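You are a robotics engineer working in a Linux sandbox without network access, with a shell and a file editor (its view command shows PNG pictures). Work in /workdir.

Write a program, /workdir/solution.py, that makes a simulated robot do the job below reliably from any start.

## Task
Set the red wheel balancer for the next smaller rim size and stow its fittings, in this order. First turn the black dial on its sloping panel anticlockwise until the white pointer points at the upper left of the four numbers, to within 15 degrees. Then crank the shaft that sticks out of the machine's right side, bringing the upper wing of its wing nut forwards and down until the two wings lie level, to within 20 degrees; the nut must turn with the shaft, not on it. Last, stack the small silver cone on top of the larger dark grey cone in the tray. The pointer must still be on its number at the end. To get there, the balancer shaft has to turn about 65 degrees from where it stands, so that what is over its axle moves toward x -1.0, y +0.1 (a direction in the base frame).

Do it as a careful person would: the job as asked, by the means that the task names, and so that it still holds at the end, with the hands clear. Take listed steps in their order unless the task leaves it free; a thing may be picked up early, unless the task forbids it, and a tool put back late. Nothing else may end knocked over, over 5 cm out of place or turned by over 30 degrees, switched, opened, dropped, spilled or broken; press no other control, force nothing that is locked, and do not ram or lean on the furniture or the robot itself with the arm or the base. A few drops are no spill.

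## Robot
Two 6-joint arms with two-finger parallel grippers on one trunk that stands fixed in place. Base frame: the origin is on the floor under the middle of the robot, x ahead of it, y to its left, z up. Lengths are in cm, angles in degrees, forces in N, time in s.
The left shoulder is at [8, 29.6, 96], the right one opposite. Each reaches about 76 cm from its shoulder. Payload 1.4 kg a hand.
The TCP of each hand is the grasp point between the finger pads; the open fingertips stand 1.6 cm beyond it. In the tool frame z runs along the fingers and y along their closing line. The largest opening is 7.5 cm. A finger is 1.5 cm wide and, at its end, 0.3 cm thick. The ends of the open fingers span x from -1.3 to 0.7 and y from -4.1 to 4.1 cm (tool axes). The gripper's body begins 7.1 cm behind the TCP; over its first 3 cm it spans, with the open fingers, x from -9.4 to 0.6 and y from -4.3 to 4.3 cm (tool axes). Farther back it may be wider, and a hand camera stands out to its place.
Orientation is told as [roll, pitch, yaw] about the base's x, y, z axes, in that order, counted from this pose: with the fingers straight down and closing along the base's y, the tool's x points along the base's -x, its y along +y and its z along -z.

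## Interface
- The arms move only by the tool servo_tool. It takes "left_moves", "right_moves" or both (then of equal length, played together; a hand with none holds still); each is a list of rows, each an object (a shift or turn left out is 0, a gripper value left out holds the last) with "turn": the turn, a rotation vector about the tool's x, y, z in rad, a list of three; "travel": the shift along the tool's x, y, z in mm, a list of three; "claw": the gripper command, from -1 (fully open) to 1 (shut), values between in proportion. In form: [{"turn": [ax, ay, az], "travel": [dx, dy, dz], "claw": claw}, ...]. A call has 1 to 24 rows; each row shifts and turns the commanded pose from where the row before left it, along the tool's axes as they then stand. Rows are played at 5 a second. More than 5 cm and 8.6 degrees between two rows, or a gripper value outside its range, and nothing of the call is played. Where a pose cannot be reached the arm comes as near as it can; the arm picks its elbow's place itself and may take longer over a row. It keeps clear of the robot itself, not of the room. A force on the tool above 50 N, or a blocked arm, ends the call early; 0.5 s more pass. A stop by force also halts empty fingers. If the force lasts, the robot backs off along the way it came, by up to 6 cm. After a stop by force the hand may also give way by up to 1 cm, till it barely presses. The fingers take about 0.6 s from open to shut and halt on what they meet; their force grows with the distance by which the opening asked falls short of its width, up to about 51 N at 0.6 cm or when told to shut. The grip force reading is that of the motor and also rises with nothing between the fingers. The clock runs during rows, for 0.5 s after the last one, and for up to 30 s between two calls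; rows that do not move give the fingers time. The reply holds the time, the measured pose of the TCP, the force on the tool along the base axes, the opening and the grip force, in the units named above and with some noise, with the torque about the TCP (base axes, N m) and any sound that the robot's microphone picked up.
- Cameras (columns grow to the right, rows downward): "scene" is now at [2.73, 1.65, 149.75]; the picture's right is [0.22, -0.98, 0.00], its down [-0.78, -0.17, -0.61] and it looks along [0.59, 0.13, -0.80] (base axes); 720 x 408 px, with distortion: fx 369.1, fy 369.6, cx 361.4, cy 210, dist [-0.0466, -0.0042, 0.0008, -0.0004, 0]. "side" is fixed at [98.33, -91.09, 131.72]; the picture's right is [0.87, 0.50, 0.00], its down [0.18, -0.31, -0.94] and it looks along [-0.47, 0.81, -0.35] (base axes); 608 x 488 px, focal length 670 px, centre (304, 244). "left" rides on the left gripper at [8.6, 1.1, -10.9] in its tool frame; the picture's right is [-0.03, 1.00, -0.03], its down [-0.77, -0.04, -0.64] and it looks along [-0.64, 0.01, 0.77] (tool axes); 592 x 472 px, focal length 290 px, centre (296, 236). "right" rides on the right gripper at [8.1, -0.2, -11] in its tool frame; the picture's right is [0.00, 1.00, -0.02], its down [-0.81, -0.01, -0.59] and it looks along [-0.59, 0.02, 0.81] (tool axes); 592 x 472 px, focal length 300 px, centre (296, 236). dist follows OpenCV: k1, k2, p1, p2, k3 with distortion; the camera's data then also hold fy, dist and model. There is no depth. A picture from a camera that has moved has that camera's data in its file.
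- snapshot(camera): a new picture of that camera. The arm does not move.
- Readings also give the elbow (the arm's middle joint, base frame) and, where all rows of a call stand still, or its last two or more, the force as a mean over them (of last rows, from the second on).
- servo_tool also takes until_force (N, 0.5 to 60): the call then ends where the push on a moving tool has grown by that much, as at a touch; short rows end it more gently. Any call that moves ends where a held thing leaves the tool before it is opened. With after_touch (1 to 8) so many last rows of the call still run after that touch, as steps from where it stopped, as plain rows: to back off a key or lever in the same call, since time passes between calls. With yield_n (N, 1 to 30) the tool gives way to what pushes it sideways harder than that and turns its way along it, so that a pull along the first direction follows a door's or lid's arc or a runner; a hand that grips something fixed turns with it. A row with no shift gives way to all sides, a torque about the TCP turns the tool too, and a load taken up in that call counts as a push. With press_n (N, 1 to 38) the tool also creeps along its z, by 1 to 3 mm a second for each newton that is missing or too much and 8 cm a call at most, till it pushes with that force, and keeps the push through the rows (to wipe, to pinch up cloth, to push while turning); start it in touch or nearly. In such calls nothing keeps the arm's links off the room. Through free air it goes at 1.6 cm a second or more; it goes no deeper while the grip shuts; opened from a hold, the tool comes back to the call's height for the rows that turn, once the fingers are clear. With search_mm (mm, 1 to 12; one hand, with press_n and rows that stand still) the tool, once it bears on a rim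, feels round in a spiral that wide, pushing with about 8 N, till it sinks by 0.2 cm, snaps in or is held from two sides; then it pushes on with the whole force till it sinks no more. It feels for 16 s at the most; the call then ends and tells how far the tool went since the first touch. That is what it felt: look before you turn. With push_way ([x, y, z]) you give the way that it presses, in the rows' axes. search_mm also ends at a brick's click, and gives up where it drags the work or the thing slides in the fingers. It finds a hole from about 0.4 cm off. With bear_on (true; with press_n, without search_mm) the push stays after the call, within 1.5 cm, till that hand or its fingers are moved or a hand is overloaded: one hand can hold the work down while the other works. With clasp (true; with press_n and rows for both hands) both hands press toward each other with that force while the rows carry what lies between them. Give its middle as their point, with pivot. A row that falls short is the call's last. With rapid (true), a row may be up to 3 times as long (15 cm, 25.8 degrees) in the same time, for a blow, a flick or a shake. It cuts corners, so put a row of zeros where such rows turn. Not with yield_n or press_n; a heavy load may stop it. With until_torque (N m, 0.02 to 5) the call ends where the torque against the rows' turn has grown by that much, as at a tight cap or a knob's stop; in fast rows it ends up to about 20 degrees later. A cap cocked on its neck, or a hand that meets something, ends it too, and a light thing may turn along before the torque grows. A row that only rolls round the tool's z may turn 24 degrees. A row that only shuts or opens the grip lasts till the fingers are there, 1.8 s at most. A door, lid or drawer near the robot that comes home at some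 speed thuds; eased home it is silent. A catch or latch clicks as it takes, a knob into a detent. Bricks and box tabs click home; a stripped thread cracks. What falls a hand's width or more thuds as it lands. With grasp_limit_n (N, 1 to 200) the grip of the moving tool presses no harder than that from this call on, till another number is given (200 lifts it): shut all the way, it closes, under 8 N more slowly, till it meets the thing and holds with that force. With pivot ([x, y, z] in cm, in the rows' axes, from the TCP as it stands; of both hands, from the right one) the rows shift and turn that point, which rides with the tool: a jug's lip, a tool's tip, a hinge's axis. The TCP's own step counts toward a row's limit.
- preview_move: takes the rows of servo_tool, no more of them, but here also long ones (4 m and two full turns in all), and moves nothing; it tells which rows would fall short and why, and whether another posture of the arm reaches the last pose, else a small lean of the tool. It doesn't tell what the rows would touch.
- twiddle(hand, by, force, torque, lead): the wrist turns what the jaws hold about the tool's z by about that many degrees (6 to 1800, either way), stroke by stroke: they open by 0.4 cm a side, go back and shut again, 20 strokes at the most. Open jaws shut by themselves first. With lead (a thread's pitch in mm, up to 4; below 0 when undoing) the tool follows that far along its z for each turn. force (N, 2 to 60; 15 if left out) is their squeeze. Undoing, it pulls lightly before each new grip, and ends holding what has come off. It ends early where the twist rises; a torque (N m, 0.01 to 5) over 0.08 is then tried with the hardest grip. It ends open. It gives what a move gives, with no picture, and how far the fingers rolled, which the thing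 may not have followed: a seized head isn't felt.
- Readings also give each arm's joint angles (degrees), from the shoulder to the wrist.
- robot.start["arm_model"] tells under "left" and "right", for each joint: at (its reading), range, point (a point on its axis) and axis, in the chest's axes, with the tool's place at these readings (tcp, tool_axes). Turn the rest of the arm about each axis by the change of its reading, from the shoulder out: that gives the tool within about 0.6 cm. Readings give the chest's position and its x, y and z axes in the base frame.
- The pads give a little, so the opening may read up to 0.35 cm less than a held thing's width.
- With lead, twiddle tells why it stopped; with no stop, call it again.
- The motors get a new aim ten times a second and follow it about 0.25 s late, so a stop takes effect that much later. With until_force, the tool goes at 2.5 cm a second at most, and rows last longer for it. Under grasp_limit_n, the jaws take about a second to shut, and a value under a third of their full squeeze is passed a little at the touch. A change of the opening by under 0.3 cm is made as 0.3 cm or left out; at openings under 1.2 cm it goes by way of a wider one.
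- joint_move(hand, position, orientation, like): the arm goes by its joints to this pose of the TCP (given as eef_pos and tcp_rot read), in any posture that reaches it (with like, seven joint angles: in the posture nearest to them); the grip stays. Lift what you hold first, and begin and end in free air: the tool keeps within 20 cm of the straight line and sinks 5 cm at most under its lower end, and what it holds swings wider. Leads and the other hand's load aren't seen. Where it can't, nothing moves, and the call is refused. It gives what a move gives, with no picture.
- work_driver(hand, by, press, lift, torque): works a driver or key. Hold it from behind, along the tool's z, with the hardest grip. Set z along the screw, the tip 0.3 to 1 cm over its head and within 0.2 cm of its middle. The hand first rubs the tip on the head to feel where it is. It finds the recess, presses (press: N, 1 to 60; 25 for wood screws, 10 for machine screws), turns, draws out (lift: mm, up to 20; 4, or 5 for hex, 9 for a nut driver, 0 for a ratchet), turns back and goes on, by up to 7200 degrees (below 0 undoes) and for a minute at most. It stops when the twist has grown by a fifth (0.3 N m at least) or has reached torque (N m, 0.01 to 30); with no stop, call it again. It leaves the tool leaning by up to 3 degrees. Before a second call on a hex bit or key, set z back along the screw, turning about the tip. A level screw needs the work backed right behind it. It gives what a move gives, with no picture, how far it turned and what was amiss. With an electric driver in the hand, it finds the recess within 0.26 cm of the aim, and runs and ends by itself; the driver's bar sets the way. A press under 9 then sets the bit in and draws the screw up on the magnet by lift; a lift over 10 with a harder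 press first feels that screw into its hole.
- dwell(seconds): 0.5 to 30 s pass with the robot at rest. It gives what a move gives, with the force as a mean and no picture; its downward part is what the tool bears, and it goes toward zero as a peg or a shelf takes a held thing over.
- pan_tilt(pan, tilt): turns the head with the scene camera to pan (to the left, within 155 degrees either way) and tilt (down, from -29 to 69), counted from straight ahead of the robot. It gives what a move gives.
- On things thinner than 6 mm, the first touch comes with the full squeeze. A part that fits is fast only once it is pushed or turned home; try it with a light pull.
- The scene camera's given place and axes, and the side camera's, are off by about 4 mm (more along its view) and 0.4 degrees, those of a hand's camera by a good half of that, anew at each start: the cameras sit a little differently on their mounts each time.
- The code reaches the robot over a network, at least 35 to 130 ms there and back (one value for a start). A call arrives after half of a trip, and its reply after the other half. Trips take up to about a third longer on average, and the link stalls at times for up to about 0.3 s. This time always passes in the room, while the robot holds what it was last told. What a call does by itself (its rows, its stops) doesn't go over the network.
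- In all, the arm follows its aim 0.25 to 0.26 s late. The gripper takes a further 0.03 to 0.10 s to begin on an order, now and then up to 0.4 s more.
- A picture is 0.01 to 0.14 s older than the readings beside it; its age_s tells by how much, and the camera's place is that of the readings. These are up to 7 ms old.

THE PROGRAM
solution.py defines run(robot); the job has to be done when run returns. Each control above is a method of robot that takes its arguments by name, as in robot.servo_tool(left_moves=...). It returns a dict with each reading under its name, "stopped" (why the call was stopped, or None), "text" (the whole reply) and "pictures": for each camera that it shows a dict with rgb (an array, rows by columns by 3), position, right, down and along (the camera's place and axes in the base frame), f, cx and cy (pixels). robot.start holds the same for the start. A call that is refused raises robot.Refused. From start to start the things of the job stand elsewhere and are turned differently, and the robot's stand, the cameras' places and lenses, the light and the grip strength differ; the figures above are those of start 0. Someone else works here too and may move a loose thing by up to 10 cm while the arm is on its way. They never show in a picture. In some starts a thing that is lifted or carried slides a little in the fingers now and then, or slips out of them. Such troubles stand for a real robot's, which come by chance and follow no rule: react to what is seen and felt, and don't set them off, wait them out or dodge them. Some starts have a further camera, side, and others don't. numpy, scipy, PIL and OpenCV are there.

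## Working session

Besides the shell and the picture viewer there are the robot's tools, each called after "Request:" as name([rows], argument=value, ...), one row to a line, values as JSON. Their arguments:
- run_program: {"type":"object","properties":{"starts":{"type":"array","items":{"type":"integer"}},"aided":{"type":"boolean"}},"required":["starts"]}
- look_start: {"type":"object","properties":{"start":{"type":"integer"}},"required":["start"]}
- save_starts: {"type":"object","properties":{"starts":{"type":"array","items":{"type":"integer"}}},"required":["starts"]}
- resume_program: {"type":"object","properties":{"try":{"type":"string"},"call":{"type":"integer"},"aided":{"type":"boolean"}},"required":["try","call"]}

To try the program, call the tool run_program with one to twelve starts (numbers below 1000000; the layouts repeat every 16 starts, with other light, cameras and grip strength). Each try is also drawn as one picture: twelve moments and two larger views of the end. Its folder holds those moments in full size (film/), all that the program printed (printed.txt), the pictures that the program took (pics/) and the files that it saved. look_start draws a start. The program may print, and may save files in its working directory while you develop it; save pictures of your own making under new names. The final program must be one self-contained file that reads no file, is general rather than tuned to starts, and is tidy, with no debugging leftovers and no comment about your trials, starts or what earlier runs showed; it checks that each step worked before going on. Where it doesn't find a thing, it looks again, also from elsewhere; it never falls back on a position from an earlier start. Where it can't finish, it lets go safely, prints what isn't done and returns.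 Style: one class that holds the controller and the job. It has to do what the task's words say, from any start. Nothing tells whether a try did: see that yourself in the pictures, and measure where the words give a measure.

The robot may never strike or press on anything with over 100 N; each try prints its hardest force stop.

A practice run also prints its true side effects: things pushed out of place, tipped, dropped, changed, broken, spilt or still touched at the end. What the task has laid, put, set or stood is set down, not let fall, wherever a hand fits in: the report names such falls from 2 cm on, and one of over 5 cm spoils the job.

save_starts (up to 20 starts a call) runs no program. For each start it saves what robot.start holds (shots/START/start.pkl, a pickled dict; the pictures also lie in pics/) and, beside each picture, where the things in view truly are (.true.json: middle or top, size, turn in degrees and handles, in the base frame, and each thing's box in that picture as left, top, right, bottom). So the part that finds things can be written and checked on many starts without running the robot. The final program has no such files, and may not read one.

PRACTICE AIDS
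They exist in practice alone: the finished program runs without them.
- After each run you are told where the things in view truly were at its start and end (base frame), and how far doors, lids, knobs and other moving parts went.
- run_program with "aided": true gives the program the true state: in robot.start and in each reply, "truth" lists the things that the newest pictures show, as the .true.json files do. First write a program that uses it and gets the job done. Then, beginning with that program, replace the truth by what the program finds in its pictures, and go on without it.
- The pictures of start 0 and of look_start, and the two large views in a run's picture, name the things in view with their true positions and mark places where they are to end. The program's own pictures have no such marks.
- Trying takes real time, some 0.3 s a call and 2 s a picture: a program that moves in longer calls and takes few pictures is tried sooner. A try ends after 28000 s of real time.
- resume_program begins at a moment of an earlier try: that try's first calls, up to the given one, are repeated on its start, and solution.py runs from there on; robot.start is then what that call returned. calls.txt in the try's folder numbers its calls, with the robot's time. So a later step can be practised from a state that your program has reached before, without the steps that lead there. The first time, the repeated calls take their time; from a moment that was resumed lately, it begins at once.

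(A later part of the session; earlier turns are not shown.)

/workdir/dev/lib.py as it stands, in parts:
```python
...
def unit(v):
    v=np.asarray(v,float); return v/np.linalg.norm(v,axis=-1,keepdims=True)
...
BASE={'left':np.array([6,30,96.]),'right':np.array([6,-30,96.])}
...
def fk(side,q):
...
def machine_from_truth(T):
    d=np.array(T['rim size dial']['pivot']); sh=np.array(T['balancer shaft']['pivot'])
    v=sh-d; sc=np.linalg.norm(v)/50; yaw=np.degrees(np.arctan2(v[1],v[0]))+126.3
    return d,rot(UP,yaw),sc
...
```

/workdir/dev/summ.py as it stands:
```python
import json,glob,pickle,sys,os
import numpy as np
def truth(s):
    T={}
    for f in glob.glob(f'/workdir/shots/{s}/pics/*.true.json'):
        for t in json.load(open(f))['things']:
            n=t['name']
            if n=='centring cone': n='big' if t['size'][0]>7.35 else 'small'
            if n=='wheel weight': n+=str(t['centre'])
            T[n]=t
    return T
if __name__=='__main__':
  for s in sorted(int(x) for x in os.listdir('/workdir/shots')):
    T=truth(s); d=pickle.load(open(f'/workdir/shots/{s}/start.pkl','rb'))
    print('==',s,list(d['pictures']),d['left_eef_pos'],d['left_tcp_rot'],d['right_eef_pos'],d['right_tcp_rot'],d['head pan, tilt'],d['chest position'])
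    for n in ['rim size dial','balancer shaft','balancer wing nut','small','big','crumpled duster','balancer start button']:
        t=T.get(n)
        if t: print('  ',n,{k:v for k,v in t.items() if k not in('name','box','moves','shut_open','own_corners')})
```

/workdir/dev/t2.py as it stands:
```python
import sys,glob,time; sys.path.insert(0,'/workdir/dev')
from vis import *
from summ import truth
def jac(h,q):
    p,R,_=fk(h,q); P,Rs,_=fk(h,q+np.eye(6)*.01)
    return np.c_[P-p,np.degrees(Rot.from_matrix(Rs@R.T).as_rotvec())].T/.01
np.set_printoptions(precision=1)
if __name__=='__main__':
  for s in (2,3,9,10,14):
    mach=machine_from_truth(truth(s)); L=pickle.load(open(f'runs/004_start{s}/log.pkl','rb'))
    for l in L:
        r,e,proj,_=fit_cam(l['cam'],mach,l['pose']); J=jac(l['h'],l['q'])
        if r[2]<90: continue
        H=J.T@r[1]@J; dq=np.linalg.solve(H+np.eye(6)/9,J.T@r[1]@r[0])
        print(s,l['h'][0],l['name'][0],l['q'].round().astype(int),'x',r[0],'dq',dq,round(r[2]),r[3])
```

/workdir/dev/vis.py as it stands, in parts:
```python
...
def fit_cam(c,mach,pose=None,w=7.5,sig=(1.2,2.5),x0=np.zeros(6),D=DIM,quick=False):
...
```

```bash
cd /workdir && cat > dev/t5.py <<'EOF'
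import sys,glob,time; sys.path.insert(0,'/workdir/dev')
from vis import *
from summ import truth
from t2 import jac
np.set_printoptions(precision=1)
for s in (1,14):
    mach=machine_from_truth(truth(s)); L=pickle.load(open(f'runs/009_start{s}/log.pkl','rb'))
    for l in L:
        r,e,proj,_=fit_cam(l['cam'],mach,l['pose'],sig=(1.5,3.5)); l['r']=r[:4]; l['cam'].rgb=None
    pickle.dump(L,open(f'dev/fit9_{s}.pkl','wb'))
    for l in L:
        r=l['r']; J=jac(l['h'],l['q']); H=J.T@r[1]@J; dq=np.linalg.solve(H+np.eye(6)/25,J.T@r[1]@r[0])
        print(s,l['h'][0],l['q'].round().astype(int),'lag',l['q']-l['qc'],'dq',dq,round(r[2]),r[3])
EOF
time python3 dev/t5.py
```

```text
1 r [-12  41  84  61  44  31] lag [ 0.  -0.5 -0.1  0.4 -0.5  0.1] dq [ 0.1 -4.1  5.9 -5.8  0.3 -0.1] 320 381
1 r [ -7  17 119  29  40  60] lag [-0.3  0.4  0.1  0.   0.5 -0.2] dq [ 0.4 -3.1  3.4 -3.9 -0.  -0.1] 255 311
1 r [ 13  -8 150   0  14  94] lag [-0.7  0.7 -0.3 -0.   0.7 -0.5] dq [ 1.3 -2.6  1.3 -1.1 -0.9 -0.3] 185 281
1 r [ 43   3 129  22 -22  64] lag [-0.5 -0.8  0.4  0.1  0.4 -0.2] dq [ 1.2 -0.6  0.6 -1.3 -0.2  0. ] 265 340
1 r [ 40  31 101 -18  -1  42] lag [ 0.3 -0.5  0.5  0.3 -0.4  0.3] dq [ 0.4 -0.2  1.1 -2.6  0.1 -2.2] 261 374
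1 r [44 35 77 11 -7 74] lag [-0.2 -0.6  0.6 -0.3  0.5 -0.5] dq [-0.  -0.7  1.8 -2.7  0.6 -1.9] 259 316
1 r [34 45 50 36 11 46] lag [ 0.4 -0.4 -0.1  0.  -0.8  0.7] dq [ 0.6 -1.3  2.6 -2.8 -0.2 -1.4] 341 452
1 r [ 26  38  93 -16  28 100] lag [ 0.1  0.8 -0.6  0.6 -0.3 -0.3] dq [ 0.4 -0.8  1.9 -2.8  0.1 -1.7] 279 372
1 r [ 31  41  62  25  15 -36] lag [-0.  -0.5  0.2 -0.2  0.   0.1] dq [ 0.5 -1.6  3.1 -3.2 -0.5 -1.1] 313 411
1 r [ 46  34  94 -10 -14 -46] lag [ 0.1  1.  -0.5  0.2  0.2  0.2] dq [ 0.4  0.1  1.4 -3.2 -0.1 -1.7] 236 404
1 r [ 58  52  51  26 -41 -52] lag [-0.2 -0.9  0.9 -0.8  0.6  0.2] dq [ 0.4  0.4  0.6 -2.1 -0.1 -1.4] 340 384
1 r [  44   50   42   40  -11 -109] lag [ 0.4  1.2 -0.2  0.  -0.7  0.4] dq [ 1.  -1.8  4.6 -4.1 -0.9 -1.1] 310 443
1 r [  -7   50   62   76   36 -102] lag [-0.2 -0.6  0.7 -0.4 -0.7 -0.3] dq [ 0.2 -4.1  6.7 -5.9  0.2 -0.3] 204 269
1 r [-16  46  85  61  48 -70] lag [ 0.2  0.7 -0.3  0.4 -0.5 -0.3] dq [ 0.  -3.5  5.3 -5.4  0.3 -0.8] 268 389
1 r [-16  16 147  -9  49 -67] lag [ 0.5  0.4 -0.5  0.3 -0.7  0.2] dq [-1.  -1.  -0.6  1.6  1.4 -3.1] 222 374
1 r [  6  -8 159 -13  21 -73] lag [-0.1  0.2 -0.3  0.1  0.5  0.2] dq [ 2.  -3.4  2.2 -1.7 -1.9  0.5] 229 332
1 l [ 19 -18 132  38 -30 -48] lag [ 0.1 -0.2 -0.2  0.2  0.3  0.1] dq [-0.2  2.  -1.3 -0.1  2.   1.1] 193 235
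1 l [ 19   0 110  56 -29 -79] lag [ 0.1 -0.4  0.7 -0.6 -0.2  0.2] dq [-0.3  2.5 -4.5  4.3  2.1  0.9] 126 151
1 l [  34    2  124   48  -48 -101] lag [-0.1 -0.2 -0.4  0.5  0.6  0.2] dq [-0.4 -1.8  2.3 -0.2  1.5  0.4] 89 107
1 l [ -17   -1  122    7   16 -106] lag [-0.2  0.5  0.5  0.6  0.1 -0.1] dq [ 0.1  0.4  0.5 -0.9  1.3  0.8] 394 418
1 l [-23  -9 116  50  18 -74] lag [ 0.4  0.2  0.5 -0.2 -0.5 -0.1] dq [ 0.   0.3  0.  -0.5  2.1  1. ] 275 332
1 l [-20  -3 125   4  19 -61] lag [-0.1 -1.  -0.2  1.1 -0.3 -0.4] dq [ 0.7  0.3 -0.1 -0.6  0.3  1.8] 263 317
1 l [-12  39  62  40  15 -21] lag [-0.1 -1.1  1.2 -0.9  0.1 -0.3] dq [-0.5  1.  -1.5  0.6  1.6  0.6] 360 391
1 l [-17  49  44  52  27 -21] lag [ 0.3 -0.5 -0.4  0.2 -0.4  0.2] dq [-0.2  1.  -1.9  0.7  1.4  1. ] 386 427
1 l [-17  50  43  53  27 -29] lag [ 0.1 -0.4 -0.1  0.1 -0.2  0.3] dq [-0.4  1.2 -2.2  0.9  1.6  0.9] 393 440
1 l [-14  50  40  56  19 -26] lag [-0.2 -0.6  1.1 -0.5  0.3  0. ] dq [-0.5  1.5 -2.4  0.9  1.5  0.8] 376 414
1 l [-19  59  27  62  30 -13] lag [ 0.3  0.5 -0.8  0.5 -0.6 -0. ] dq [-0.2  1.9 -3.7  1.5  1.4  1.1] 379 427
1 l [  6  31  54  66 -18   0] lag [-0.3  0.9 -0.4 -0.1  0.3 -0.4] dq [-0.7  0.6  0.5 -1.4  1.8  0.3] 304 368
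1 l [-11  31  47  69   9  55] lag [ 0.1 -0.  -0.5  0.2 -0.3 -0.6] dq [-0.9  0.7 -0.2 -0.7  2.2  0.1] 263 294
1 l [-18  46  50  52  21  93] lag [ 0.1 -0.7 -0.2  0.1 -0.2 -0.1] dq [-0.7  0.9 -0.9 -0.   1.9  0.4] 301 337
1 l [-14  44  54  52  12 106] lag [-0.3  0.7  0.3 -0.2  0.4 -0.3] dq [-1.3  0.7 -0.3 -0.3  2.3  0.1] 337 381
1 l [-18  40  66  40  21 105] lag [ 0.2  0.9 -0.2  0.1 -0.6  0.2] dq [-0.8  0.8 -0.5 -0.2  2.   0.4] 316 361
1 l [-2  7 98 31 -5 86] lag [-0.2  0.8 -1.   1.   0.2  0.4] dq [-1.2  0.7 -0.3 -0.3  2.1 -0.1] 241 271
1 l [ 22  22  87  38 -43  77] lag [-0.3 -0.6  0.4 -0.1  0.6  0.4] dq [-2.9 -4.1  5.7 -5.1  5.3 -4.9] 211 319
1 l [ 12 -16 125  42 -25  39] lag [ 0.2 -0.2 -0.7  0.4 -0.3  0.3] dq [-3.  -0.8  0.7 -1.5  4.  -2.5] 131 164
1 l [-12 -34 143  29   4  12] lag [ 1.   0.1 -0.5  0.8 -0.9  0.7] dq [ 0.1  0.5 -0.8  0.3  1.2  0.8] 192 271
1 l [-40 -12 128  40  35   4] lag [ 0.7 -0.5  0.7 -0.9 -0.8  0.7] dq [ 1.1  0.2 -2.5  1.5  0.7  2.3] 190 287
1 l [-31  17  91  36  41  38] lag [-0.3 -0.7  0.   1.  -0.4 -0.2] dq [-0.7  0.5 -0.1 -1.2  2.1  1. ] 270 319
1 l [-49  12 109  60  45  92] lag [ 0.2  0.4 -0.2 -0.1 -0.4 -0.3] dq [-0.2  0.7  0.4 -2.   2.5  1.1] 95 111
1 l [  1  37  36  76 -13 -72] lag [-0.2  0.5 -2.2  1.3  0.3  0.4] dq [-0.1  0.3  0.9 -1.   1.3  1. ] 283 306
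14 r [-34 -40 127  79   2  22] lag [-0.4 -0.4  0.5 -0.8  0.2 -0.2] dq [-4.6 -5.4 -0.3 -0.9  2.  -2.3] 179 218
14 r [-28 -38 126  80  -1  28] lag [-0.3 -0.3  0.5 -0.2  0.5 -0.5] dq [-4.2 -6.4  0.1 -0.7  1.9 -1.7] 190 224
14 r [-40 -48 131  80   5  19] lag [-0.7  0.3 -0.4  0.3  0.1 -0.7] dq [-3.9 -4.1 -1.4 -0.9  2.  -2. ] 178 210
14 r [-30 -49 131  80   0  16] lag [-0.   0.5 -0.7  0.2  0.2  0.4] dq [-3.  -4.9 -1.2 -0.7  1.7 -0.7] 148 202
14 r [-33  -4 107  34  42  24] lag [-0.1 -0.1 -0.1  1.1 -0.3 -0.7] dq [-4.2 -5.4  4.1 -2.6  4.1 -1.2] 300 453
14 r [-20  19  86  31  24  57] lag [-0.4 -0.5  0.5  0.2  0.6 -0.5] dq [-2.5 -6.6  7.5 -6.1  3.2  0.4] 352 472
14 r [-14  20  78  40  12  78] lag [-0.1 -0.6  0.8 -0.7  0.2 -0.1] dq [-1.7 -6.7  7.4 -6.2  2.3  1.1] 321 373
14 r [-10  25  66  49   4  53] lag [-0.1 -0.4  0.3 -0.1  0.1  0.2] dq [-1.5 -7.9 10.2 -7.8  2.3  1.2] 339 402
14 r [  1  30  56  56 -17  52] lag [-0.2 -0.4  0.2 -0.4  0.2 -0.1] dq [-0.3 -6.6  9.2 -7.7  1.6  2.1] 325 381
14 r [-8 12 96 21  1 42] lag [ 0.2  0.5 -0.4  0.5 -0.3  0.2] dq [-1.3 -6.7  7.1 -5.9  2.3  1.5] 289 393
14 r [ -6 -18 118  25   1  16] lag [-0.2  0.2  0.1 -1.2 -0.1  0.5] dq [-2.3 -7.1  4.5 -3.4  3.   1. ] 274 429
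14 r [ -4 -28 148  -8   0  69] lag [-0.3  0.7 -0.6 -0.   0.2 -0.3] dq [-1.1 -7.9  5.8 -4.9  2.   0.3] 236 332
14 r [-7 27 62 51  4 -3] lag [ 0.2 -0.8  1.  -0.7 -0.2  0.5] dq [-1.5 -8.3 11.6 -8.7  2.4  1.1] 383 539
14 r [ -7   6  74  59   1 -66] lag [ 0.2  0.6 -0.3 -0.6  0.   0.3] dq [-2.6 -6.1  5.2 -4.8  3.1  0.3] 271 356
14 r [ -8  22  70  48  10 -71] lag [ 0.3 -0.7  0.1  0.4 -0.8  0.8] dq [-2.6 -7.1  8.8 -7.1  2.9  0.4] 275 391
14 r [-28  15  68  64  31 -66] lag [ 0.4  0.3  1.  -1.2 -0.4  0.2] dq [-4.2 -5.   5.6 -4.5  4.1 -1.7] 295 385
14 r [-10  35  46  66  14 -76] lag [-0.2 -0.8  1.3 -0.1  0.5 -0. ] dq [-2.  -6.2  9.3 -8.1  2.6  0.4] 265 394
14 r [ 19   4  88  49 -37 -71] lag [-0.4  0.2  0.3 -0.3  0.6 -0.4] dq [-0.2 -5.6  4.1 -3.4  1.4  2.5] 289 390
14 r [  0 -24 130  13  -9 -66] lag [ 0.1  0.2 -0.8  1.  -0.1 -0.2] dq [-2.2 -7.7  3.  -0.9  3.1  0.9] 266 373
14 r [-38   3 103  33  49 -86] lag [ 0.3 -0.2  0.4 -0.6 -0.5  0.4] dq [-4.8 -3.1  2.2 -1.4  4.5 -2.7] 261 358
14 r [-29 -37 125  79  -1 -84] lag [ 0.5  0.2 -0.5 -0.3  0.3  0.9] dq [-6.9 -4.7 -0.8 -0.9  2.5 -4.5] 240 285
14 r [-37 -48 131  80   2 -62] lag [-0.1  0.2 -0.4  0.1 -0.4 -0.3] dq [-7.4 -3.2 -1.9 -1.   3.1 -5.2] 152 174
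14 r [-47 -32 124  80   9  87] lag [ 0.1 -0.1  0.7 -0.3 -0.2 -0.3] dq [-5.2 -1.2 -2.1 -1.2  2.3 -3.1] 107 112
14 r [-35 -57 135  80   3 101] lag [-0.2  0.  -0.1  0.2  0.  -0.3] dq [-1.2 -1.5 -2.5 -2.3  1.6  0.4] 107 114
14 l [-19  28  81  38 -47 -42] lag [ 0.1 -0.7  0.8 -0.7  0.4  0.1] dq [ 0.3 -0.4  2.9 -2.1  0.5  2.6] 129 159
14 l [-40  24  68  53  -7 -51] lag [ 0.2  0.4  0.6 -0.2 -0.4  0.3] dq [ 1.1  1.  -2.6  4.1 -0.2  4.4] 234 269
14 l [-58  52  34  35  20 -87] lag [ 0.2 -2.1  2.3 -0.4 -0.3  0.5] dq [ 0.2  0.9 -1.3  2.7  0.1  3.6] 286 374
14 l [ -54   43   58   16   12 -104] lag [-0.1  0.8 -0.1  0.3  0.3  0.6] dq [ 0.1  0.9 -0.6  2.  -0.   3.6] 287 330
14 l [-58  43  60  13  20 -98] lag [-0.1 -0.6  0.1  0.2 -0.2 -0.5] dq [ 0.3  0.6 -0.9  2.8 -0.2  3.4] 288 358
14 l [-61  43  63   7  27 -96] lag [ 0.1 -1.2  0.5 -0.1 -0.1 -0.3] dq [-0.   0.9  3.4 -4.1  1.1  4.2] 241 343
14 l [ -45   45   46   28   -6 -100] lag [-0.1 -0.8  0.3 -0.2  0.4  0.3] dq [ 0.2  1.1 -1.4  2.6  0.   3.5] 310 344
14 l [ -44   47   42   30   -9 -100] lag [-0.3 -1.1  1.2 -1.2  0.5  0.5] dq [ 0.2  1.2 -1.5  2.6  0.   3.5] 310 338
14 l [-66  44  43  71  40 -60] lag [ 0.   0.6  0.3  0.1 -0.4 -0.8] dq [ 0.3  1.  -1.2  1.7  0.5  3.5] 267 363
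14 l [-65  44  38  72  36 -10] lag [-0.1  0.3 -1.   0.8  0.2 -0.3] dq [-0.1  0.9 -0.5  1.   0.9  3.2] 219 291
14 l [-66  19  92  28  38  30] lag [ 0.2  0.4  0.1  0.1 -0.2 -0.3] dq [ 0.1  0.6  0.9 -0.5  0.9  3.4] 147 238
14 l [-42   1 120   4  -7  46] lag [-0.2  0.4 -0.1  0.2  0.4 -0.3] dq [ 0.1  0.9 -1.3  2.2  0.6  3. ] 100 158
14 l [-53   2 116   8  12  81] lag [ 0.2 -0.4  0.4 -0.4 -0.2 -0.5] dq [ 1.3  0.8 -0.9  1.6 -0.7  4. ] 190 219
14 l [-61  53  39  27  32  94] lag [ 0.4 -0.8  0.4 -0.4 -0.3 -0.3] dq [ 0.7  1.3 -2.1  2.4 -0.6  3.7] 228 253
14 l [-44  53  30  38  -4  93] lag [-0.3  0.4 -0.2 -0.2  0.8  0.3] dq [-0.4  2.7 -5.6  5.2  1.6  3. ] 198 223
14 l [-57   9 103  22  23 -92] lag [ 0.3  0.7 -0.4  0.3 -0.5  0.4] dq [-0.1  0.4  1.2 -0.2  0.8  3.4] 190 223
real	0m48.892s
user	0m47.765s
sys	0m2.344s
```

```bash
cd /workdir && cat > dev/t6.py <<'EOF'
import sys,glob,time; sys.path.insert(0,'/workdir/dev')
from vis import *
from t2 import jac
np.set_printoptions(precision=1)
def sk(v): return np.array([[0,-v[2],v[1]],[v[2],0,-v[0]],[-v[1],v[0],0]])
def feats(l):
    h,q=l['h'],l['q']; p,R,(S,E,W,H,d)=fk(h,q); J=jac(h,q); k=np.pi/180
    F={}
    F['off']=(J,3)
    F['baseT']=(np.r_[np.eye(3),np.zeros((3,3))],2)
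    F['baseR']=(np.r_[-sk(p-BASE[h])*k,np.eye(3)][:,:2],2)
    c=R@[8.3,0,-11]
    F['camT']=(np.r_[R,0*R],.3); F['camR']=(np.r_[sk(c)@R*k,R],.3)
    F['toolT']=(np.r_[R,0*R],2); F['toolR']=(np.r_[0*R,R],3)
    r=unit([*(H-BASE[h])[:2],0])
    pts=[((S+E)/2,1.4),((E+W)/2,1.0),(W,.4),(H,.4),((H+p)/2,.8)]
    tq=lambda o,i:sum(m*(x-o)@r for x,m in pts[i:])/50
    F['sag']=(J[:,1:4]*[tq(S,0),tq(E,1),tq(W,2)*3],2)
    F['gain']=(J*q/90,2)
    F['len']=(np.r_[np.array([unit(E-S),unit(W-E),unit(H-W),R[:,2]]).T,np.zeros((3,4))],1)
    F['back']=(J*np.sign(l['qc']-l['q0']),.5)
    F['sin']=(np.c_[J*np.sin(q*k),J*np.cos(q*k)],2)
    return F
for s in (1,14):
  for h in BASE:
    L=[l for l in pickle.load(open(f'dev/fit9_{s}.pkl','rb')) if l['h']==h]; Fs=[feats(l) for l in L]
    print('==',s,h,len(L))
    for mod in ([],['baseT'],['baseT','baseR'],['toolT'],['toolT','toolR'],['sag'],['gain'],['len'],['back'],['sin'],['toolT','sag'],['len','sag'],['baseT','sag']):
        mod=['off','camT','camR']+mod; Js=[np.concatenate([F[m][0] for m in mod],1) for F in Fs]; sg=np.concatenate([[Fs[0][m][1]]*Fs[0][m][0].shape[1] for m in mod])
        Ws=[np.linalg.inv(np.linalg.inv(l['r'][1])+np.diag([.1]*3+[.2]*3)**2) for l in L]; w=np.ones(len(L))
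        for it in range(6):
            A=np.diag(1/sg**2)+sum(a*J.T@W@J for a,J,W in zip(w,Js,Ws)); th=np.linalg.solve(A,sum(a*J.T@W@l['r'][0] for a,J,W,l in zip(w,Js,Ws,L)))
            res=np.array([l['r'][0]-J@th for l,J in zip(L,Js)]); chi=np.array([r@W@r for r,W in zip(res,Ws)]); w=1/(1+chi/(3*np.median(chi)))
        print(mod[3:],'chi',np.median(chi).round(1),'mad',np.median(np.abs(res),0).round(2).tolist(),'\n      ',th[:6],th[6:12],th[12:])
EOF
time python3 dev/t6.py
```

```text
== 1 left 24
[] chi 5.8 mad [0.08, 0.17, 0.08, 0.2, 0.1, 0.19] 
       [-0.8  0.3 -0.5  0.3  2.1  0.3] [-0.3  0.1  0.3 -0.  -0.  -0. ] []
['baseT'] chi 5.0 mad [0.06, 0.14, 0.1, 0.17, 0.11, 0.19] 
       [-1.1  0.5 -0.2 -0.2  2.2  0.1] [-0.3  0.1  0.5 -0.   0.  -0. ] [-0.1  0.3  0.4]
['baseT', 'baseR'] chi 4.5 mad [0.06, 0.13, 0.1, 0.13, 0.13, 0.18] 
       [-1.1  1.  -0.2 -0.2  2.1  0.1] [-0.3  0.1  0.4 -0.   0.  -0. ] [-0.1  0.3  0.3 -0.1 -0.5]
['toolT'] chi 5.8 mad [0.09, 0.17, 0.08, 0.2, 0.1, 0.19] 
       [-0.8  0.3 -0.5  0.3  2.1  0.3] [-0.  0.  0. -0. -0.  0.] [-0.3  0.1  0.3]
['toolT', 'toolR'] chi 5.8 mad [0.09, 0.17, 0.08, 0.2, 0.1, 0.19] 
       [-0.8  0.3 -0.5  0.3  2.1  0.2] [-0.  0.  0. -0. -0.  0.] [-0.3  0.1  0.3 -0.  -0.   0.1]
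['sag'] chi 6.1 mad [0.05, 0.16, 0.1, 0.22, 0.08, 0.2] 
       [-0.9 -0.2 -0.8  0.2  2.2  0.3] [-0.3  0.1  0.4 -0.   0.  -0. ] [0.1 0.4 0.4]
['gain'] chi 6.0 mad [0.05, 0.16, 0.1, 0.22, 0.09, 0.23] 
       [-0.9  0.  -0.   0.8  2.2  0.2] [-0.3  0.1  0.4 -0.   0.  -0. ] [-0.1  0.1 -0.3 -0.9  0.1 -0. ]
['len'] chi 4.8 mad [0.05, 0.15, 0.11, 0.19, 0.13, 0.19] 
       [-0.9  0.6 -0.3 -0.1  2.2  0.2] [-0.3  0.1  0.  -0.   0.  -0. ] [ 0.  -0.  -0.5  0.6]
['back'] chi 3.1 mad [0.06, 0.1, 0.06, 0.18, 0.12, 0.2] 
       [-0.8  0.4 -0.4  0.1  2.   0.4] [-0.3  0.1  0.2 -0.   0.  -0. ] [-0.1 -0.  -0.  -0.   0.   0. ]
['sin'] chi 5.3 mad [0.05, 0.15, 0.08, 0.21, 0.13, 0.22] 
       [ 0.1 -0.8 -0.1 -0.   2.1  0.3] [-0.3  0.1  0.5 -0.   0.  -0. ] [ 0.2  0.4 -0.3 -0.1  0.1 -0.1 -1.   0.7  0.2  0.8  0.1 -0. ]
['toolT', 'sag'] chi 6.2 mad [0.06, 0.16, 0.1, 0.22, 0.09, 0.2] 
       [-0.9 -0.2 -0.9  0.2  2.2  0.2] [-0.  0.  0. -0.  0.  0.] [-0.3  0.1  0.4  0.1  0.5  0.4]
['len', 'sag'] chi 4.9 mad [0.05, 0.15, 0.09, 0.18, 0.14, 0.2] 
       [-0.9  0.6 -0.8 -0.1  2.2  0.2] [-0.3  0.1  0.  -0.   0.  -0. ] [ 0.  -0.1 -0.4  0.5 -0.   0.3  0.3]
['baseT', 'sag'] chi 4.6 mad [0.06, 0.13, 0.1, 0.17, 0.16, 0.21] 
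       [-1.1  0.2 -0.4 -0.3  2.2  0.1] [-0.3  0.1  0.5 -0.   0.  -0. ] [-0.1  0.3  0.3  0.1  0.2  0.6]
== 1 right 16
[] chi 20.7 mad [0.27, 0.21, 0.26, 0.4, 0.4, 0.56] 
       [ 0.1 -0.2  1.  -2.5  0.5 -1.6] [ 0.1  0.2 -0.3  0.2 -0.  -0.1] []
['baseT'] chi 10.6 mad [0.13, 0.19, 0.23, 0.24, 0.34, 0.36] 
       [-0.8  0.9 -0.6 -2.   0.7 -2.1] [-0.1  0.  -0.1  0.   0.1 -0. ] [-1.1  0.6  0.2]
['baseT', 'baseR'] chi 5.5 mad [0.1, 0.15, 0.08, 0.15, 0.19, 0.17] 
       [-0.8 -0.   0.2 -2.1  1.2 -1.4] [-0.  -0.   0.1 -0.1  0.1 -0. ] [-1.   0.5  0.1 -1.  -0.4]
['toolT'] chi 20.4 mad [0.27, 0.22, 0.26, 0.4, 0.4, 0.55] 
       [ 0.1 -0.2  1.  -2.5  0.5 -1.6] [ 0.   0.  -0.   0.2 -0.  -0. ] [ 0.1  0.2 -0.3]
['toolT', 'toolR'] chi 20.6 mad [0.27, 0.22, 0.26, 0.4, 0.4, 0.55] 
       [ 0.1 -0.2  1.  -2.5  0.5 -0.8] [ 0.  0. -0.  0. -0. -0.] [ 0.1  0.1 -0.3  0.2 -0.  -0.8]
['sag'] chi 16.6 mad [0.25, 0.18, 0.18, 0.2, 0.46, 0.42] 
       [ 0.2 -2.1  1.3 -2.7  0.3 -1.4] [ 0.1  0.2  0.   0.2 -0.  -0.1] [0.5 0.4 0.7]
['gain'] chi 17.5 mad [0.31, 0.17, 0.28, 0.18, 0.35, 0.37] 
       [-0.2 -2.2  3.9 -2.   0.2 -1.5] [-0.   0.2  0.4  0.1  0.  -0.1] [ 1.2  0.5 -1.3 -1.7  0.5 -0.1]
['len'] chi 16.2 mad [0.21, 0.17, 0.16, 0.39, 0.35, 0.53] 
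       [ 0.1  0.4  0.4 -2.5  0.4 -1.5] [ 0.1  0.2 -0.   0.2 -0.  -0. ] [ 0.1 -0.5  0.  -0.1]
['back'] chi 21.1 mad [0.32, 0.2, 0.25, 0.37, 0.36, 0.43] 
       [ 0.2 -0.3  1.3 -2.6  0.4 -1.5] [ 0.   0.2 -0.3  0.2 -0.  -0.1] [-0.1 -0.1 -0.2  0.1 -0.   0. ]
['sin'] chi 16.9 mad [0.29, 0.16, 0.27, 0.17, 0.35, 0.4] 
       [-0.8 -2.8  2.9 -2.8  1.6 -1.4] [-0.   0.1  0.3  0.1  0.  -0. ] [ 1.1  0.8 -0.3 -0.9 -0.  -0.   0.7  0.6  0.9  0.7 -1.6 -0.1]
['toolT', 'sag'] chi 16.5 mad [0.25, 0.18, 0.18, 0.2, 0.46, 0.42] 
       [ 0.2 -2.1  1.3 -2.7  0.3 -1.4] [ 0.   0.   0.   0.2 -0.  -0. ] [0.1 0.2 0.  0.5 0.5 0.7]
['len', 'sag'] chi 16.6 mad [0.19, 0.12, 0.22, 0.19, 0.43, 0.42] 
       [ 0.2 -1.9  1.  -2.7  0.3 -1.3] [ 0.1  0.2 -0.   0.2 -0.  -0.1] [ 0.2 -0.5  0.6 -0.1  0.4  0.5  1.3]
['baseT', 'sag'] chi 6.5 mad [0.1, 0.06, 0.15, 0.22, 0.14, 0.43] 
       [-0.7 -0.3 -1.2 -2.5  0.5 -1.9] [-0.1  0.1  0.1  0.   0.1 -0. ] [-1.1  0.6  0.2  0.1  1.4  0.8]
== 14 left 16
[] chi 6.9 mad [0.13, 0.11, 0.25, 0.29, 0.4, 0.31] 
       [ 0.2  1.  -0.8  1.5  0.3  3.5] [ 0.1  0.2 -0.  -0.2 -0.1 -0. ] []
['baseT'] chi 5.2 mad [0.17, 0.11, 0.2, 0.29, 0.27, 0.26] 
       [-0.1  0.6 -0.1  1.3  0.4  3.3] [ 0.2  0.2 -0.4 -0.2 -0.1 -0. ] [ 0.7 -0.1 -0. ]
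['baseT', 'baseR'] chi 4.5 mad [0.16, 0.11, 0.18, 0.28, 0.26, 0.19] 
       [-0.1  0.6 -0.   1.4 -0.   2.6] [ 0.1  0.3 -0.5 -0.1 -0.1 -0. ] [ 0.9  0.1  0.   0.6 -0.6]
['toolT'] chi 6.9 mad [0.14, 0.11, 0.25, 0.29, 0.41, 0.31] 
       [ 0.2  1.  -0.8  1.5  0.3  3.4] [ 0.   0.  -0.  -0.2 -0.1  0. ] [ 0.1  0.2 -0. ]
['toolT', 'toolR'] chi 6.7 mad [0.13, 0.11, 0.26, 0.29, 0.41, 0.31] 
       [ 0.2  1.  -0.8  1.5  0.3  1.8] [ 0.  0. -0. -0. -0.  0.] [ 0.1  0.4 -0.1 -0.2 -0.1  1.7]
['sag'] chi 4.4 mad [0.14, 0.08, 0.2, 0.23, 0.31, 0.26] 
       [ 0.2  0.5 -0.6  0.9  0.4  3.5] [ 0.1  0.2  0.1 -0.2  0.  -0. ] [ 0.1 -0.   1.3]
['gain'] chi 4.8 mad [0.13, 0.1, 0.2, 0.15, 0.27, 0.23] 
       [0.8 0.2 0.3 2.1 0.3 3.3] [ 0.1  0.2  0.3 -0.2  0.  -0. ] [ 1.1  0.  -0.5 -1.3  0.3 -0.2]
['len'] chi 5.5 mad [0.16, 0.11, 0.23, 0.31, 0.4, 0.33] 
       [ 0.3  1.1 -0.3  1.   0.2  3.5] [ 0.2  0.3  0.  -0.1 -0.1 -0. ] [ 0.   0.4 -0.5  0. ]
['back'] chi 7.0 mad [0.12, 0.09, 0.26, 0.29, 0.44, 0.28] 
       [ 0.2  1.1 -0.9  1.5  0.3  3.5] [ 0.1  0.2 -0.1 -0.1 -0.1 -0. ] [-0.1  0.   0.  -0.  -0.  -0.1]
['sin'] chi 5.1 mad [0.12, 0.1, 0.17, 0.19, 0.22, 0.19] 
       [ 1.2  0.3 -0.4  0.7  1.   3.4] [ 0.1  0.1  0.3 -0.2  0.   0. ] [ 1.2 -0.   0.1 -0.1  0.2 -0.2 -0.1 -0.1  0.4  1.2 -0.8  0. ]
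['toolT', 'sag'] chi 4.3 mad [0.14, 0.08, 0.2, 0.23, 0.31, 0.27] 
       [ 0.2  0.5 -0.6  0.9  0.4  3.4] [ 0.   0.   0.  -0.2  0.   0. ] [ 0.1  0.2  0.1  0.1 -0.1  1.3]
['len', 'sag'] chi 4.2 mad [0.17, 0.08, 0.22, 0.11, 0.27, 0.28] 
       [ 0.2 -0.9  2.2  0.5  0.3  3.5] [ 0.1  0.2 -0.  -0.1 -0.  -0. ] [-0.2  0.6 -0.1 -0.   0.4 -1.4  1.4]
['baseT', 'sag'] chi 2.8 mad [0.16, 0.08, 0.21, 0.18, 0.23, 0.23] 
       [-0.1 -0.4  0.4  1.2  0.4  3.3] [ 0.2  0.2 -0.3 -0.1 -0.  -0. ] [ 0.7 -0.2 -0.3  0.2 -0.4  1.1]
== 14 right 24
[] chi 43.9 mad [0.32, 0.3, 0.36, 0.58, 0.52, 0.21] 
       [-1.  -2.   3.6 -6.8  1.2  1.3] [ 0.8 -0.2 -2.2 -0.4 -0.6  0.1] []
['baseT'] chi 10.8 mad [0.21, 0.13, 0.05, 0.24, 0.15, 0.12] 
       [-0.9  0.2  0.5 -6.4  1.9  1.5] [ 0.5  0.  -1.  -0.  -0.1  0. ] [-2.2 -0.2  0.3]
['baseT', 'baseR'] chi 11.3 mad [0.19, 0.13, 0.07, 0.38, 0.13, 0.19] 
       [-1.  -0.5  0.4 -6.2  2.3  1.7] [ 0.5  0.  -1.  -0.  -0.1  0. ] [-2.1 -0.3  0.2 -0.4  0.7]
['toolT'] chi 42.7 mad [0.32, 0.31, 0.37, 0.58, 0.52, 0.21] 
       [-1.  -1.9  3.6 -6.9  1.2  1.4] [ 0.  -0.  -0.1 -0.4 -0.6  0. ] [ 0.7 -0.2 -2.2]
['toolT', 'toolR'] chi 42.8 mad [0.31, 0.31, 0.37, 0.57, 0.53, 0.22] 
       [-1.  -1.9  3.6 -6.9  1.2  0.7] [ 0.  -0.  -0.1 -0.  -0.   0. ] [ 0.6 -0.1 -2.3 -0.4 -0.6  0.7]
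['sag'] chi 22.6 mad [0.24, 0.27, 0.24, 0.34, 0.57, 0.23] 
       [-1.1 -4.5  5.  -6.3  1.3  1.3] [ 0.6 -0.2 -1.9 -0.4 -0.4  0.1] [ 1.2 -0.7 -0.3]
['gain'] chi 22.6 mad [0.21, 0.27, 0.24, 0.4, 0.52, 0.23] 
       [-1.  -3.2  5.3 -6.3  1.4  1.1] [ 0.6 -0.2 -1.8 -0.3 -0.4  0.1] [ 1.1  1.8 -1.1 -0.1  0.7 -0.2]
['len'] chi 19.9 mad [0.27, 0.25, 0.1, 0.66, 0.28, 0.22] 
       [-1.   0.1  0.3 -6.1  1.4  1.3] [ 0.5 -0.2 -0.2 -0.3 -0.3  0.1] [-0.5 -1.4  0.1 -1.9]
['back'] chi 30.3 mad [0.26, 0.19, 0.36, 0.52, 0.29, 0.21] 
       [-1.2 -2.3  3.8 -6.8  1.4  1.1] [ 0.7 -0.1 -2.1 -0.5 -0.5  0. ] [-0.1  0.1 -0.4  0.1 -0.2 -0.1]
['sin'] chi 21.5 mad [0.22, 0.28, 0.2, 0.34, 0.5, 0.24] 
       [-2.8 -3.3  3.4 -3.2  3.1  1. ] [ 0.6 -0.2 -1.8 -0.4 -0.3  0.1] [ 0.2  1.   1.1 -2.6  0.1 -0.2  1.8 -0.   1.1 -2.4 -1.8  0.3]
['toolT', 'sag'] chi 21.2 mad [0.25, 0.26, 0.23, 0.35, 0.55, 0.23] 
       [-1.1 -4.3  5.4 -6.5  1.3  1.3] [ 0.  -0.  -0.  -0.4 -0.3  0. ] [ 0.6 -0.2 -2.   1.1 -1.1 -0.2]
['len', 'sag'] chi 14.0 mad [0.18, 0.23, 0.1, 0.41, 0.29, 0.24] 
       [-1.1 -2.3 -0.6 -5.3  1.4  1.3] [ 0.5 -0.2 -0.2 -0.3 -0.2  0.1] [-0.4 -1.1  0.6 -2.   0.6  1.4  0. ]
['baseT', 'sag'] chi 7.4 mad [0.2, 0.09, 0.1, 0.23, 0.28, 0.12] 
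       [-0.9 -1.8  0.  -5.7  1.8  1.6] [ 0.5  0.  -1.  -0.1 -0.1  0. ] [-1.7 -0.3 -0.   0.6  0.8  0.1]
real	0m0.423s
user	0m0.580s
sys	0m0.036s
```

```bash
cd /workdir && cat > dev/t7.py <<'EOF'
import sys; sys.path.insert(0,'/workdir/dev')
from plan import *
from summ import truth
for st in range(20):
    T=truth(st); O,M,s=machine_from_truth(T); yaw=np.degrees(np.arctan2(M[1,0],M[0,0])); out=f'{st:2d} O={O} yaw {yaw:5.1f} s {s:.3f}'
    for h in BASE:
        v=O-BASE[h]; v-=2*unit([*v[:2],0]); m=v@M; out+=f' | {h[0]} D {np.linalg.norm(v):.1f} psi {np.degrees(np.arctan2(m[1],m[0])):5.1f} pit {np.degrees(-np.arcsin(unit(v)[2])):4.1f}'
    d=T.get('crumpled duster'); 
    if d: out+=f" dust {((np.array(d['centre'])-O)@M/s).round(1)} {d.get('turn')} {d['size']}"
    print(out)
print(truth(0)['crumpled duster']); print(truth(0)['rim size dial'])
EOF
python3 dev/t7.py; cat dev/hull.py; ls view | head -80
```

```text
import sys,glob; sys.path.insert(0,'/workdir/dev')
from vis import *
from summ import truth
xs=np.arange(-34,-7,2.);ys=np.arange(-12,19,2.);zs=np.arange(-6.5,4,.25)
G=np.stack(np.meshgrid(xs,ys,zs,indexing='ij'),-1); P=G.reshape(-1,3); votes=[]
for s in (0,1,2,4,6,7,8,9,10,11,12,13,14,15,16,17,18,19):
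    mach=machine_from_truth(truth(s)); c=loadcam(f'shots/{s}/pics/000_side.png'); r,e,proj,_=fit_cam(c,mach,sig=(.4,.35),quick=True)
    hsv=cv2.cvtColor(cv2.GaussianBlur(c.rgb,(0,0),1),cv2.COLOR_RGB2HSV); m=((hsv[...,0]>11)&(hsv[...,0]<40)&(hsv[...,1]>50)&(hsv[...,2]>30)).astype(np.uint8)
    m=cv2.morphologyEx(m,cv2.MORPH_CLOSE,np.ones((5,5))).astype(np.float32)
    v=sample(m,proj(r[0],P)[None])[0].reshape(G.shape[:3])
    if v[6:9,5:11,5:22].mean()>.93: votes.append(v)
print(len(votes)); V=np.mean(votes,0)>.8
print('    ',' '.join(f'{y:4.0f}' for y in ys))
for i,x in enumerate(xs): print(f'{x:4.0f}',' '.join(f'{zs[V[i,j]].max():4.1f}' if V[i,j].any() else '   .' for j in range(len(ys))))
m1.png
m2.pngTraceback (most recent call last):
  File "/workdir/dev/t7.py", line 9, in <module>
    if d: out+=f" dust {((np.array(d['centre'])-O)@M/s).round(1)} {d.get('turn')} {d['size']}"
                                                                                   ~^^^^^^^^
KeyError: 'size'
```

View /workdir/start0/pics/000_side.png

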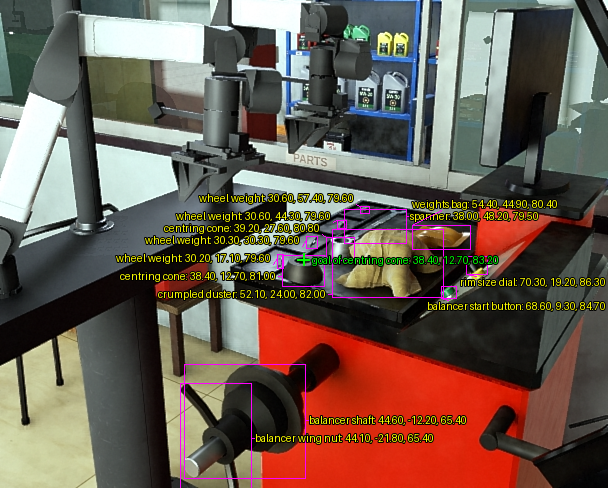

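```bash
cd /workdir && sed -i "s/ {d\['size'\]}//" dev/t7.py && python3 dev/t7.py; python3 dev/hull.py
```

```text
 0 O=[71.1 19.2 85.4] yaw  -3.4 s 0.921 | l D 64.9 psi  -6.0 pit  9.4 | r D 80.3 psi  40.5 pit  7.6 dust [-20.9   4.   -3.7] None
 1 O=[74.3 23.3 86.7] yaw   2.7 s 0.943 | l D 67.3 psi  -8.3 pit  7.9 | r D 85.1 psi  35.2 pit  6.3 dust [-20.9   4.1  -3.4] None
 2 O=[81.8 31.4 96.7] yaw   1.2 s 1.030 | l D 73.8 psi  -0.1 pit -0.5 | r D 95.6 psi  37.8 pit -0.4 dust [-21.    3.8  -3.5] None
 3 O=[ 75.7 -12.2  94.2] yaw -40.5 s 1.012 | l D 79.5 psi   9.3 pit  1.3 | r D 70.0 psi  54.8 pit  1.5 dust [-21.    4.   -3.7] None
 4 O=[ 76.7 -16.2  94.1] yaw -42.3 s 1.019 | l D 82.5 psi   9.1 pit  1.3 | r D 70.1 psi  53.3 pit  1.6 dust [-20.8   3.9  -3.4] None
 5 O=[80.5  4.8 92.4] yaw  -3.1 s 1.003 | l D 76.7 psi -15.6 pit  2.7 | r D 80.3 psi  28.2 pit  2.6 dust [-20.8   4.   -3.7] None
 6 O=[82.2 14.7 94.6] yaw  -5.9 s 1.012 | l D 75.7 psi  -5.5 pit  1.1 | r D 86.4 psi  36.3 pit  0.9 dust [-20.8   4.1  -3.5] None
 7 O=[78.7 -4.9 94.7] yaw -39.4 s 1.012 | l D 78.7 psi  13.7 pit  0.9 | r D 74.9 psi  58.4 pit  1.0 dust [-20.8   4.   -3.8] None
 8 O=[ 77.5 -13.7  95.6] yaw -44.5 s 1.023 | l D 81.8 psi  13.0 pit  0.3 | r D 71.3 psi  57.3 pit  0.3 dust [-20.9   3.7  -3.5] None
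 9 O=[77.8 -0.8 83.8] yaw -50.6 s 0.906 | l D 77.1 psi  27.4 pit  9.1 | r D 76.5 psi  72.7 pit  9.2 dust [-21.    4.   -3.8] None
10 O=[75.1 29.1 82.9] yaw   5.4 s 0.896 | l D 68.4 psi  -6.2 pit 11.0 | r D 89.9 psi  35.1 pit  8.4 dust [-20.9   4.   -3.8] None
11 O=[84.  25.8 95.4] yaw   5.5 s 1.016 | l D 76.1 psi  -8.6 pit  0.5 | r D 93.9 psi  30.0 pit  0.4
12 O=[81.5 13.7 93.9] yaw  -1.4 s 1.013 | l D 75.3 psi -10.8 pit  1.6 | r D 85.3 psi  31.5 pit  1.4
13 O=[81.7 25.  86.3] yaw   4.3 s 0.922 | l D 74.5 psi  -8.1 pit  7.5 | r D 92.1 psi  31.7 pit  6.0 dust [-20.9   4.   -3.6] None
14 O=[ 68.7 -38.   94.9] yaw -48.1 s 1.031 | l D 90.5 psi   0.8 pit  0.7 | r D 61.2 psi  40.9 pit  1.0 dust [-21.    3.7  -3.8] None
15 O=[74.6 12.  85.2] yaw  -5.5 s 0.926 | l D 69.8 psi  -9.2 pit  8.9 | r D 79.2 psi  37.0 pit  7.8 dust [-20.8   4.   -3.8] None
16 O=[71.1 19.2 85.4] yaw  -3.4 s 0.921 | l D 64.9 psi  -6.0 pit  9.4 | r D 80.3 psi  40.5 pit  7.6 dust [-20.9   4.   -3.7] None
17 O=[74.3 23.3 86.7] yaw   2.7 s 0.943 | l D 67.3 psi  -8.3 pit  7.9 | r D 85.1 psi  35.2 pit  6.3 dust [-20.9   4.1  -3.4] None
18 O=[81.8 31.4 96.7] yaw   1.2 s 1.030 | l D 73.8 psi  -0.1 pit -0.5 | r D 95.6 psi  37.8 pit -0.4 dust [-21.    3.8  -3.5] None
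19 O=[ 75.7 -12.2  94.2] yaw -40.5 s 1.012 | l D 79.5 psi   9.3 pit  1.3 | r D 70.0 psi  54.8 pit  1.5 dust [-21.    4.   -3.7] None
{'name': 'crumpled duster', 'centre': [52.1, 24.0, 82.0], 'corners': [[61.9, 15.4, 80.6], [58.8, 35.6, 79.3], [42.3, 33.5, 79.3], [44.5, 13.3, 79.3]], 'top_z': 87.1, 'own_corners': [[42.3, 33.5, 79.3], [44.5, 13.3, 79.3], [61.9, 15.4, 80.6], [58.8, 35.6, 79.3]], 'lies_open': 0.53, 'box': [201, 193, 346, 307]}
{'name': 'rim size dial', 'centre': [70.3, 19.2, 86.3], 'handles': [[70.2, 19.2, 86.4]], 'moves': 'turns', 'axis': [0.67, -0.04, -0.74], 'pivot': [71.1, 19.2, 85.4], 'now': 160.0, 'shut_open': [0.0, 240.0], 'box': [246, 342, 265, 364]}
17
      -12  -10   -8   -6   -4   -2    0    2    4    6    8   10   12   14   16   18
 -34    .    .    .    .    .    .    .    .    .    .    .    .    .    .    .    .
 -32    .    .    .    .    .    .    .    .    . -3.5 -4.0 -4.5 -3.8    .    .    .
 -30    .    .    .    .    .    .    . -2.2 -2.5 -2.5 -2.0 -1.2 -1.5 -5.8    .    .
 -28    .    .    .    .    .    .    . -2.0 -0.2  0.2  0.2  0.2 -1.2 -6.0    .    .
 -26    .    . -4.8  0.8  1.2  0.8  0.8  1.5  2.0  1.8  1.5  1.0  0.0    .    .    .
 -24    .    .  1.5  2.5  2.0  2.8  3.2  3.2  3.0  2.5  2.2  1.5  1.2 -0.5 -3.5    .
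 -22    .    . -0.2  3.8  3.8  3.8  3.8  3.5  3.2  2.8  2.2  1.8  0.5 -1.5 -5.0    .
 -20    .    .  3.8  3.8  3.8  3.8  3.8  3.8  3.2  3.2  2.5  2.0  0.5 -4.2    .    .
 -18    .  3.8  3.8  3.8  3.8  3.8  3.8  3.8  3.2  2.8  2.2  1.8  1.2 -0.2    .    .
 -16    .    .  3.8  3.8  3.0  2.0  2.0  2.0  2.8  2.8  1.5  0.5 -0.5 -2.0 -5.5    .
 -14    .    . -0.8  2.2  0.5 -4.0 -5.5 -6.5 -1.8 -0.8 -1.2 -2.8 -4.2 -5.0    .    .
 -12    .    .    . -3.5 -4.5 -5.5    .    .    .    . -4.2 -4.8    .    .    .    .
 -10    .    .    .    .    .    .    .    .    .    .    .    .    .    .    .    .
  -8    .    .    .    .    .    .    .    .    .    .    .    .    .    .    .    .
```

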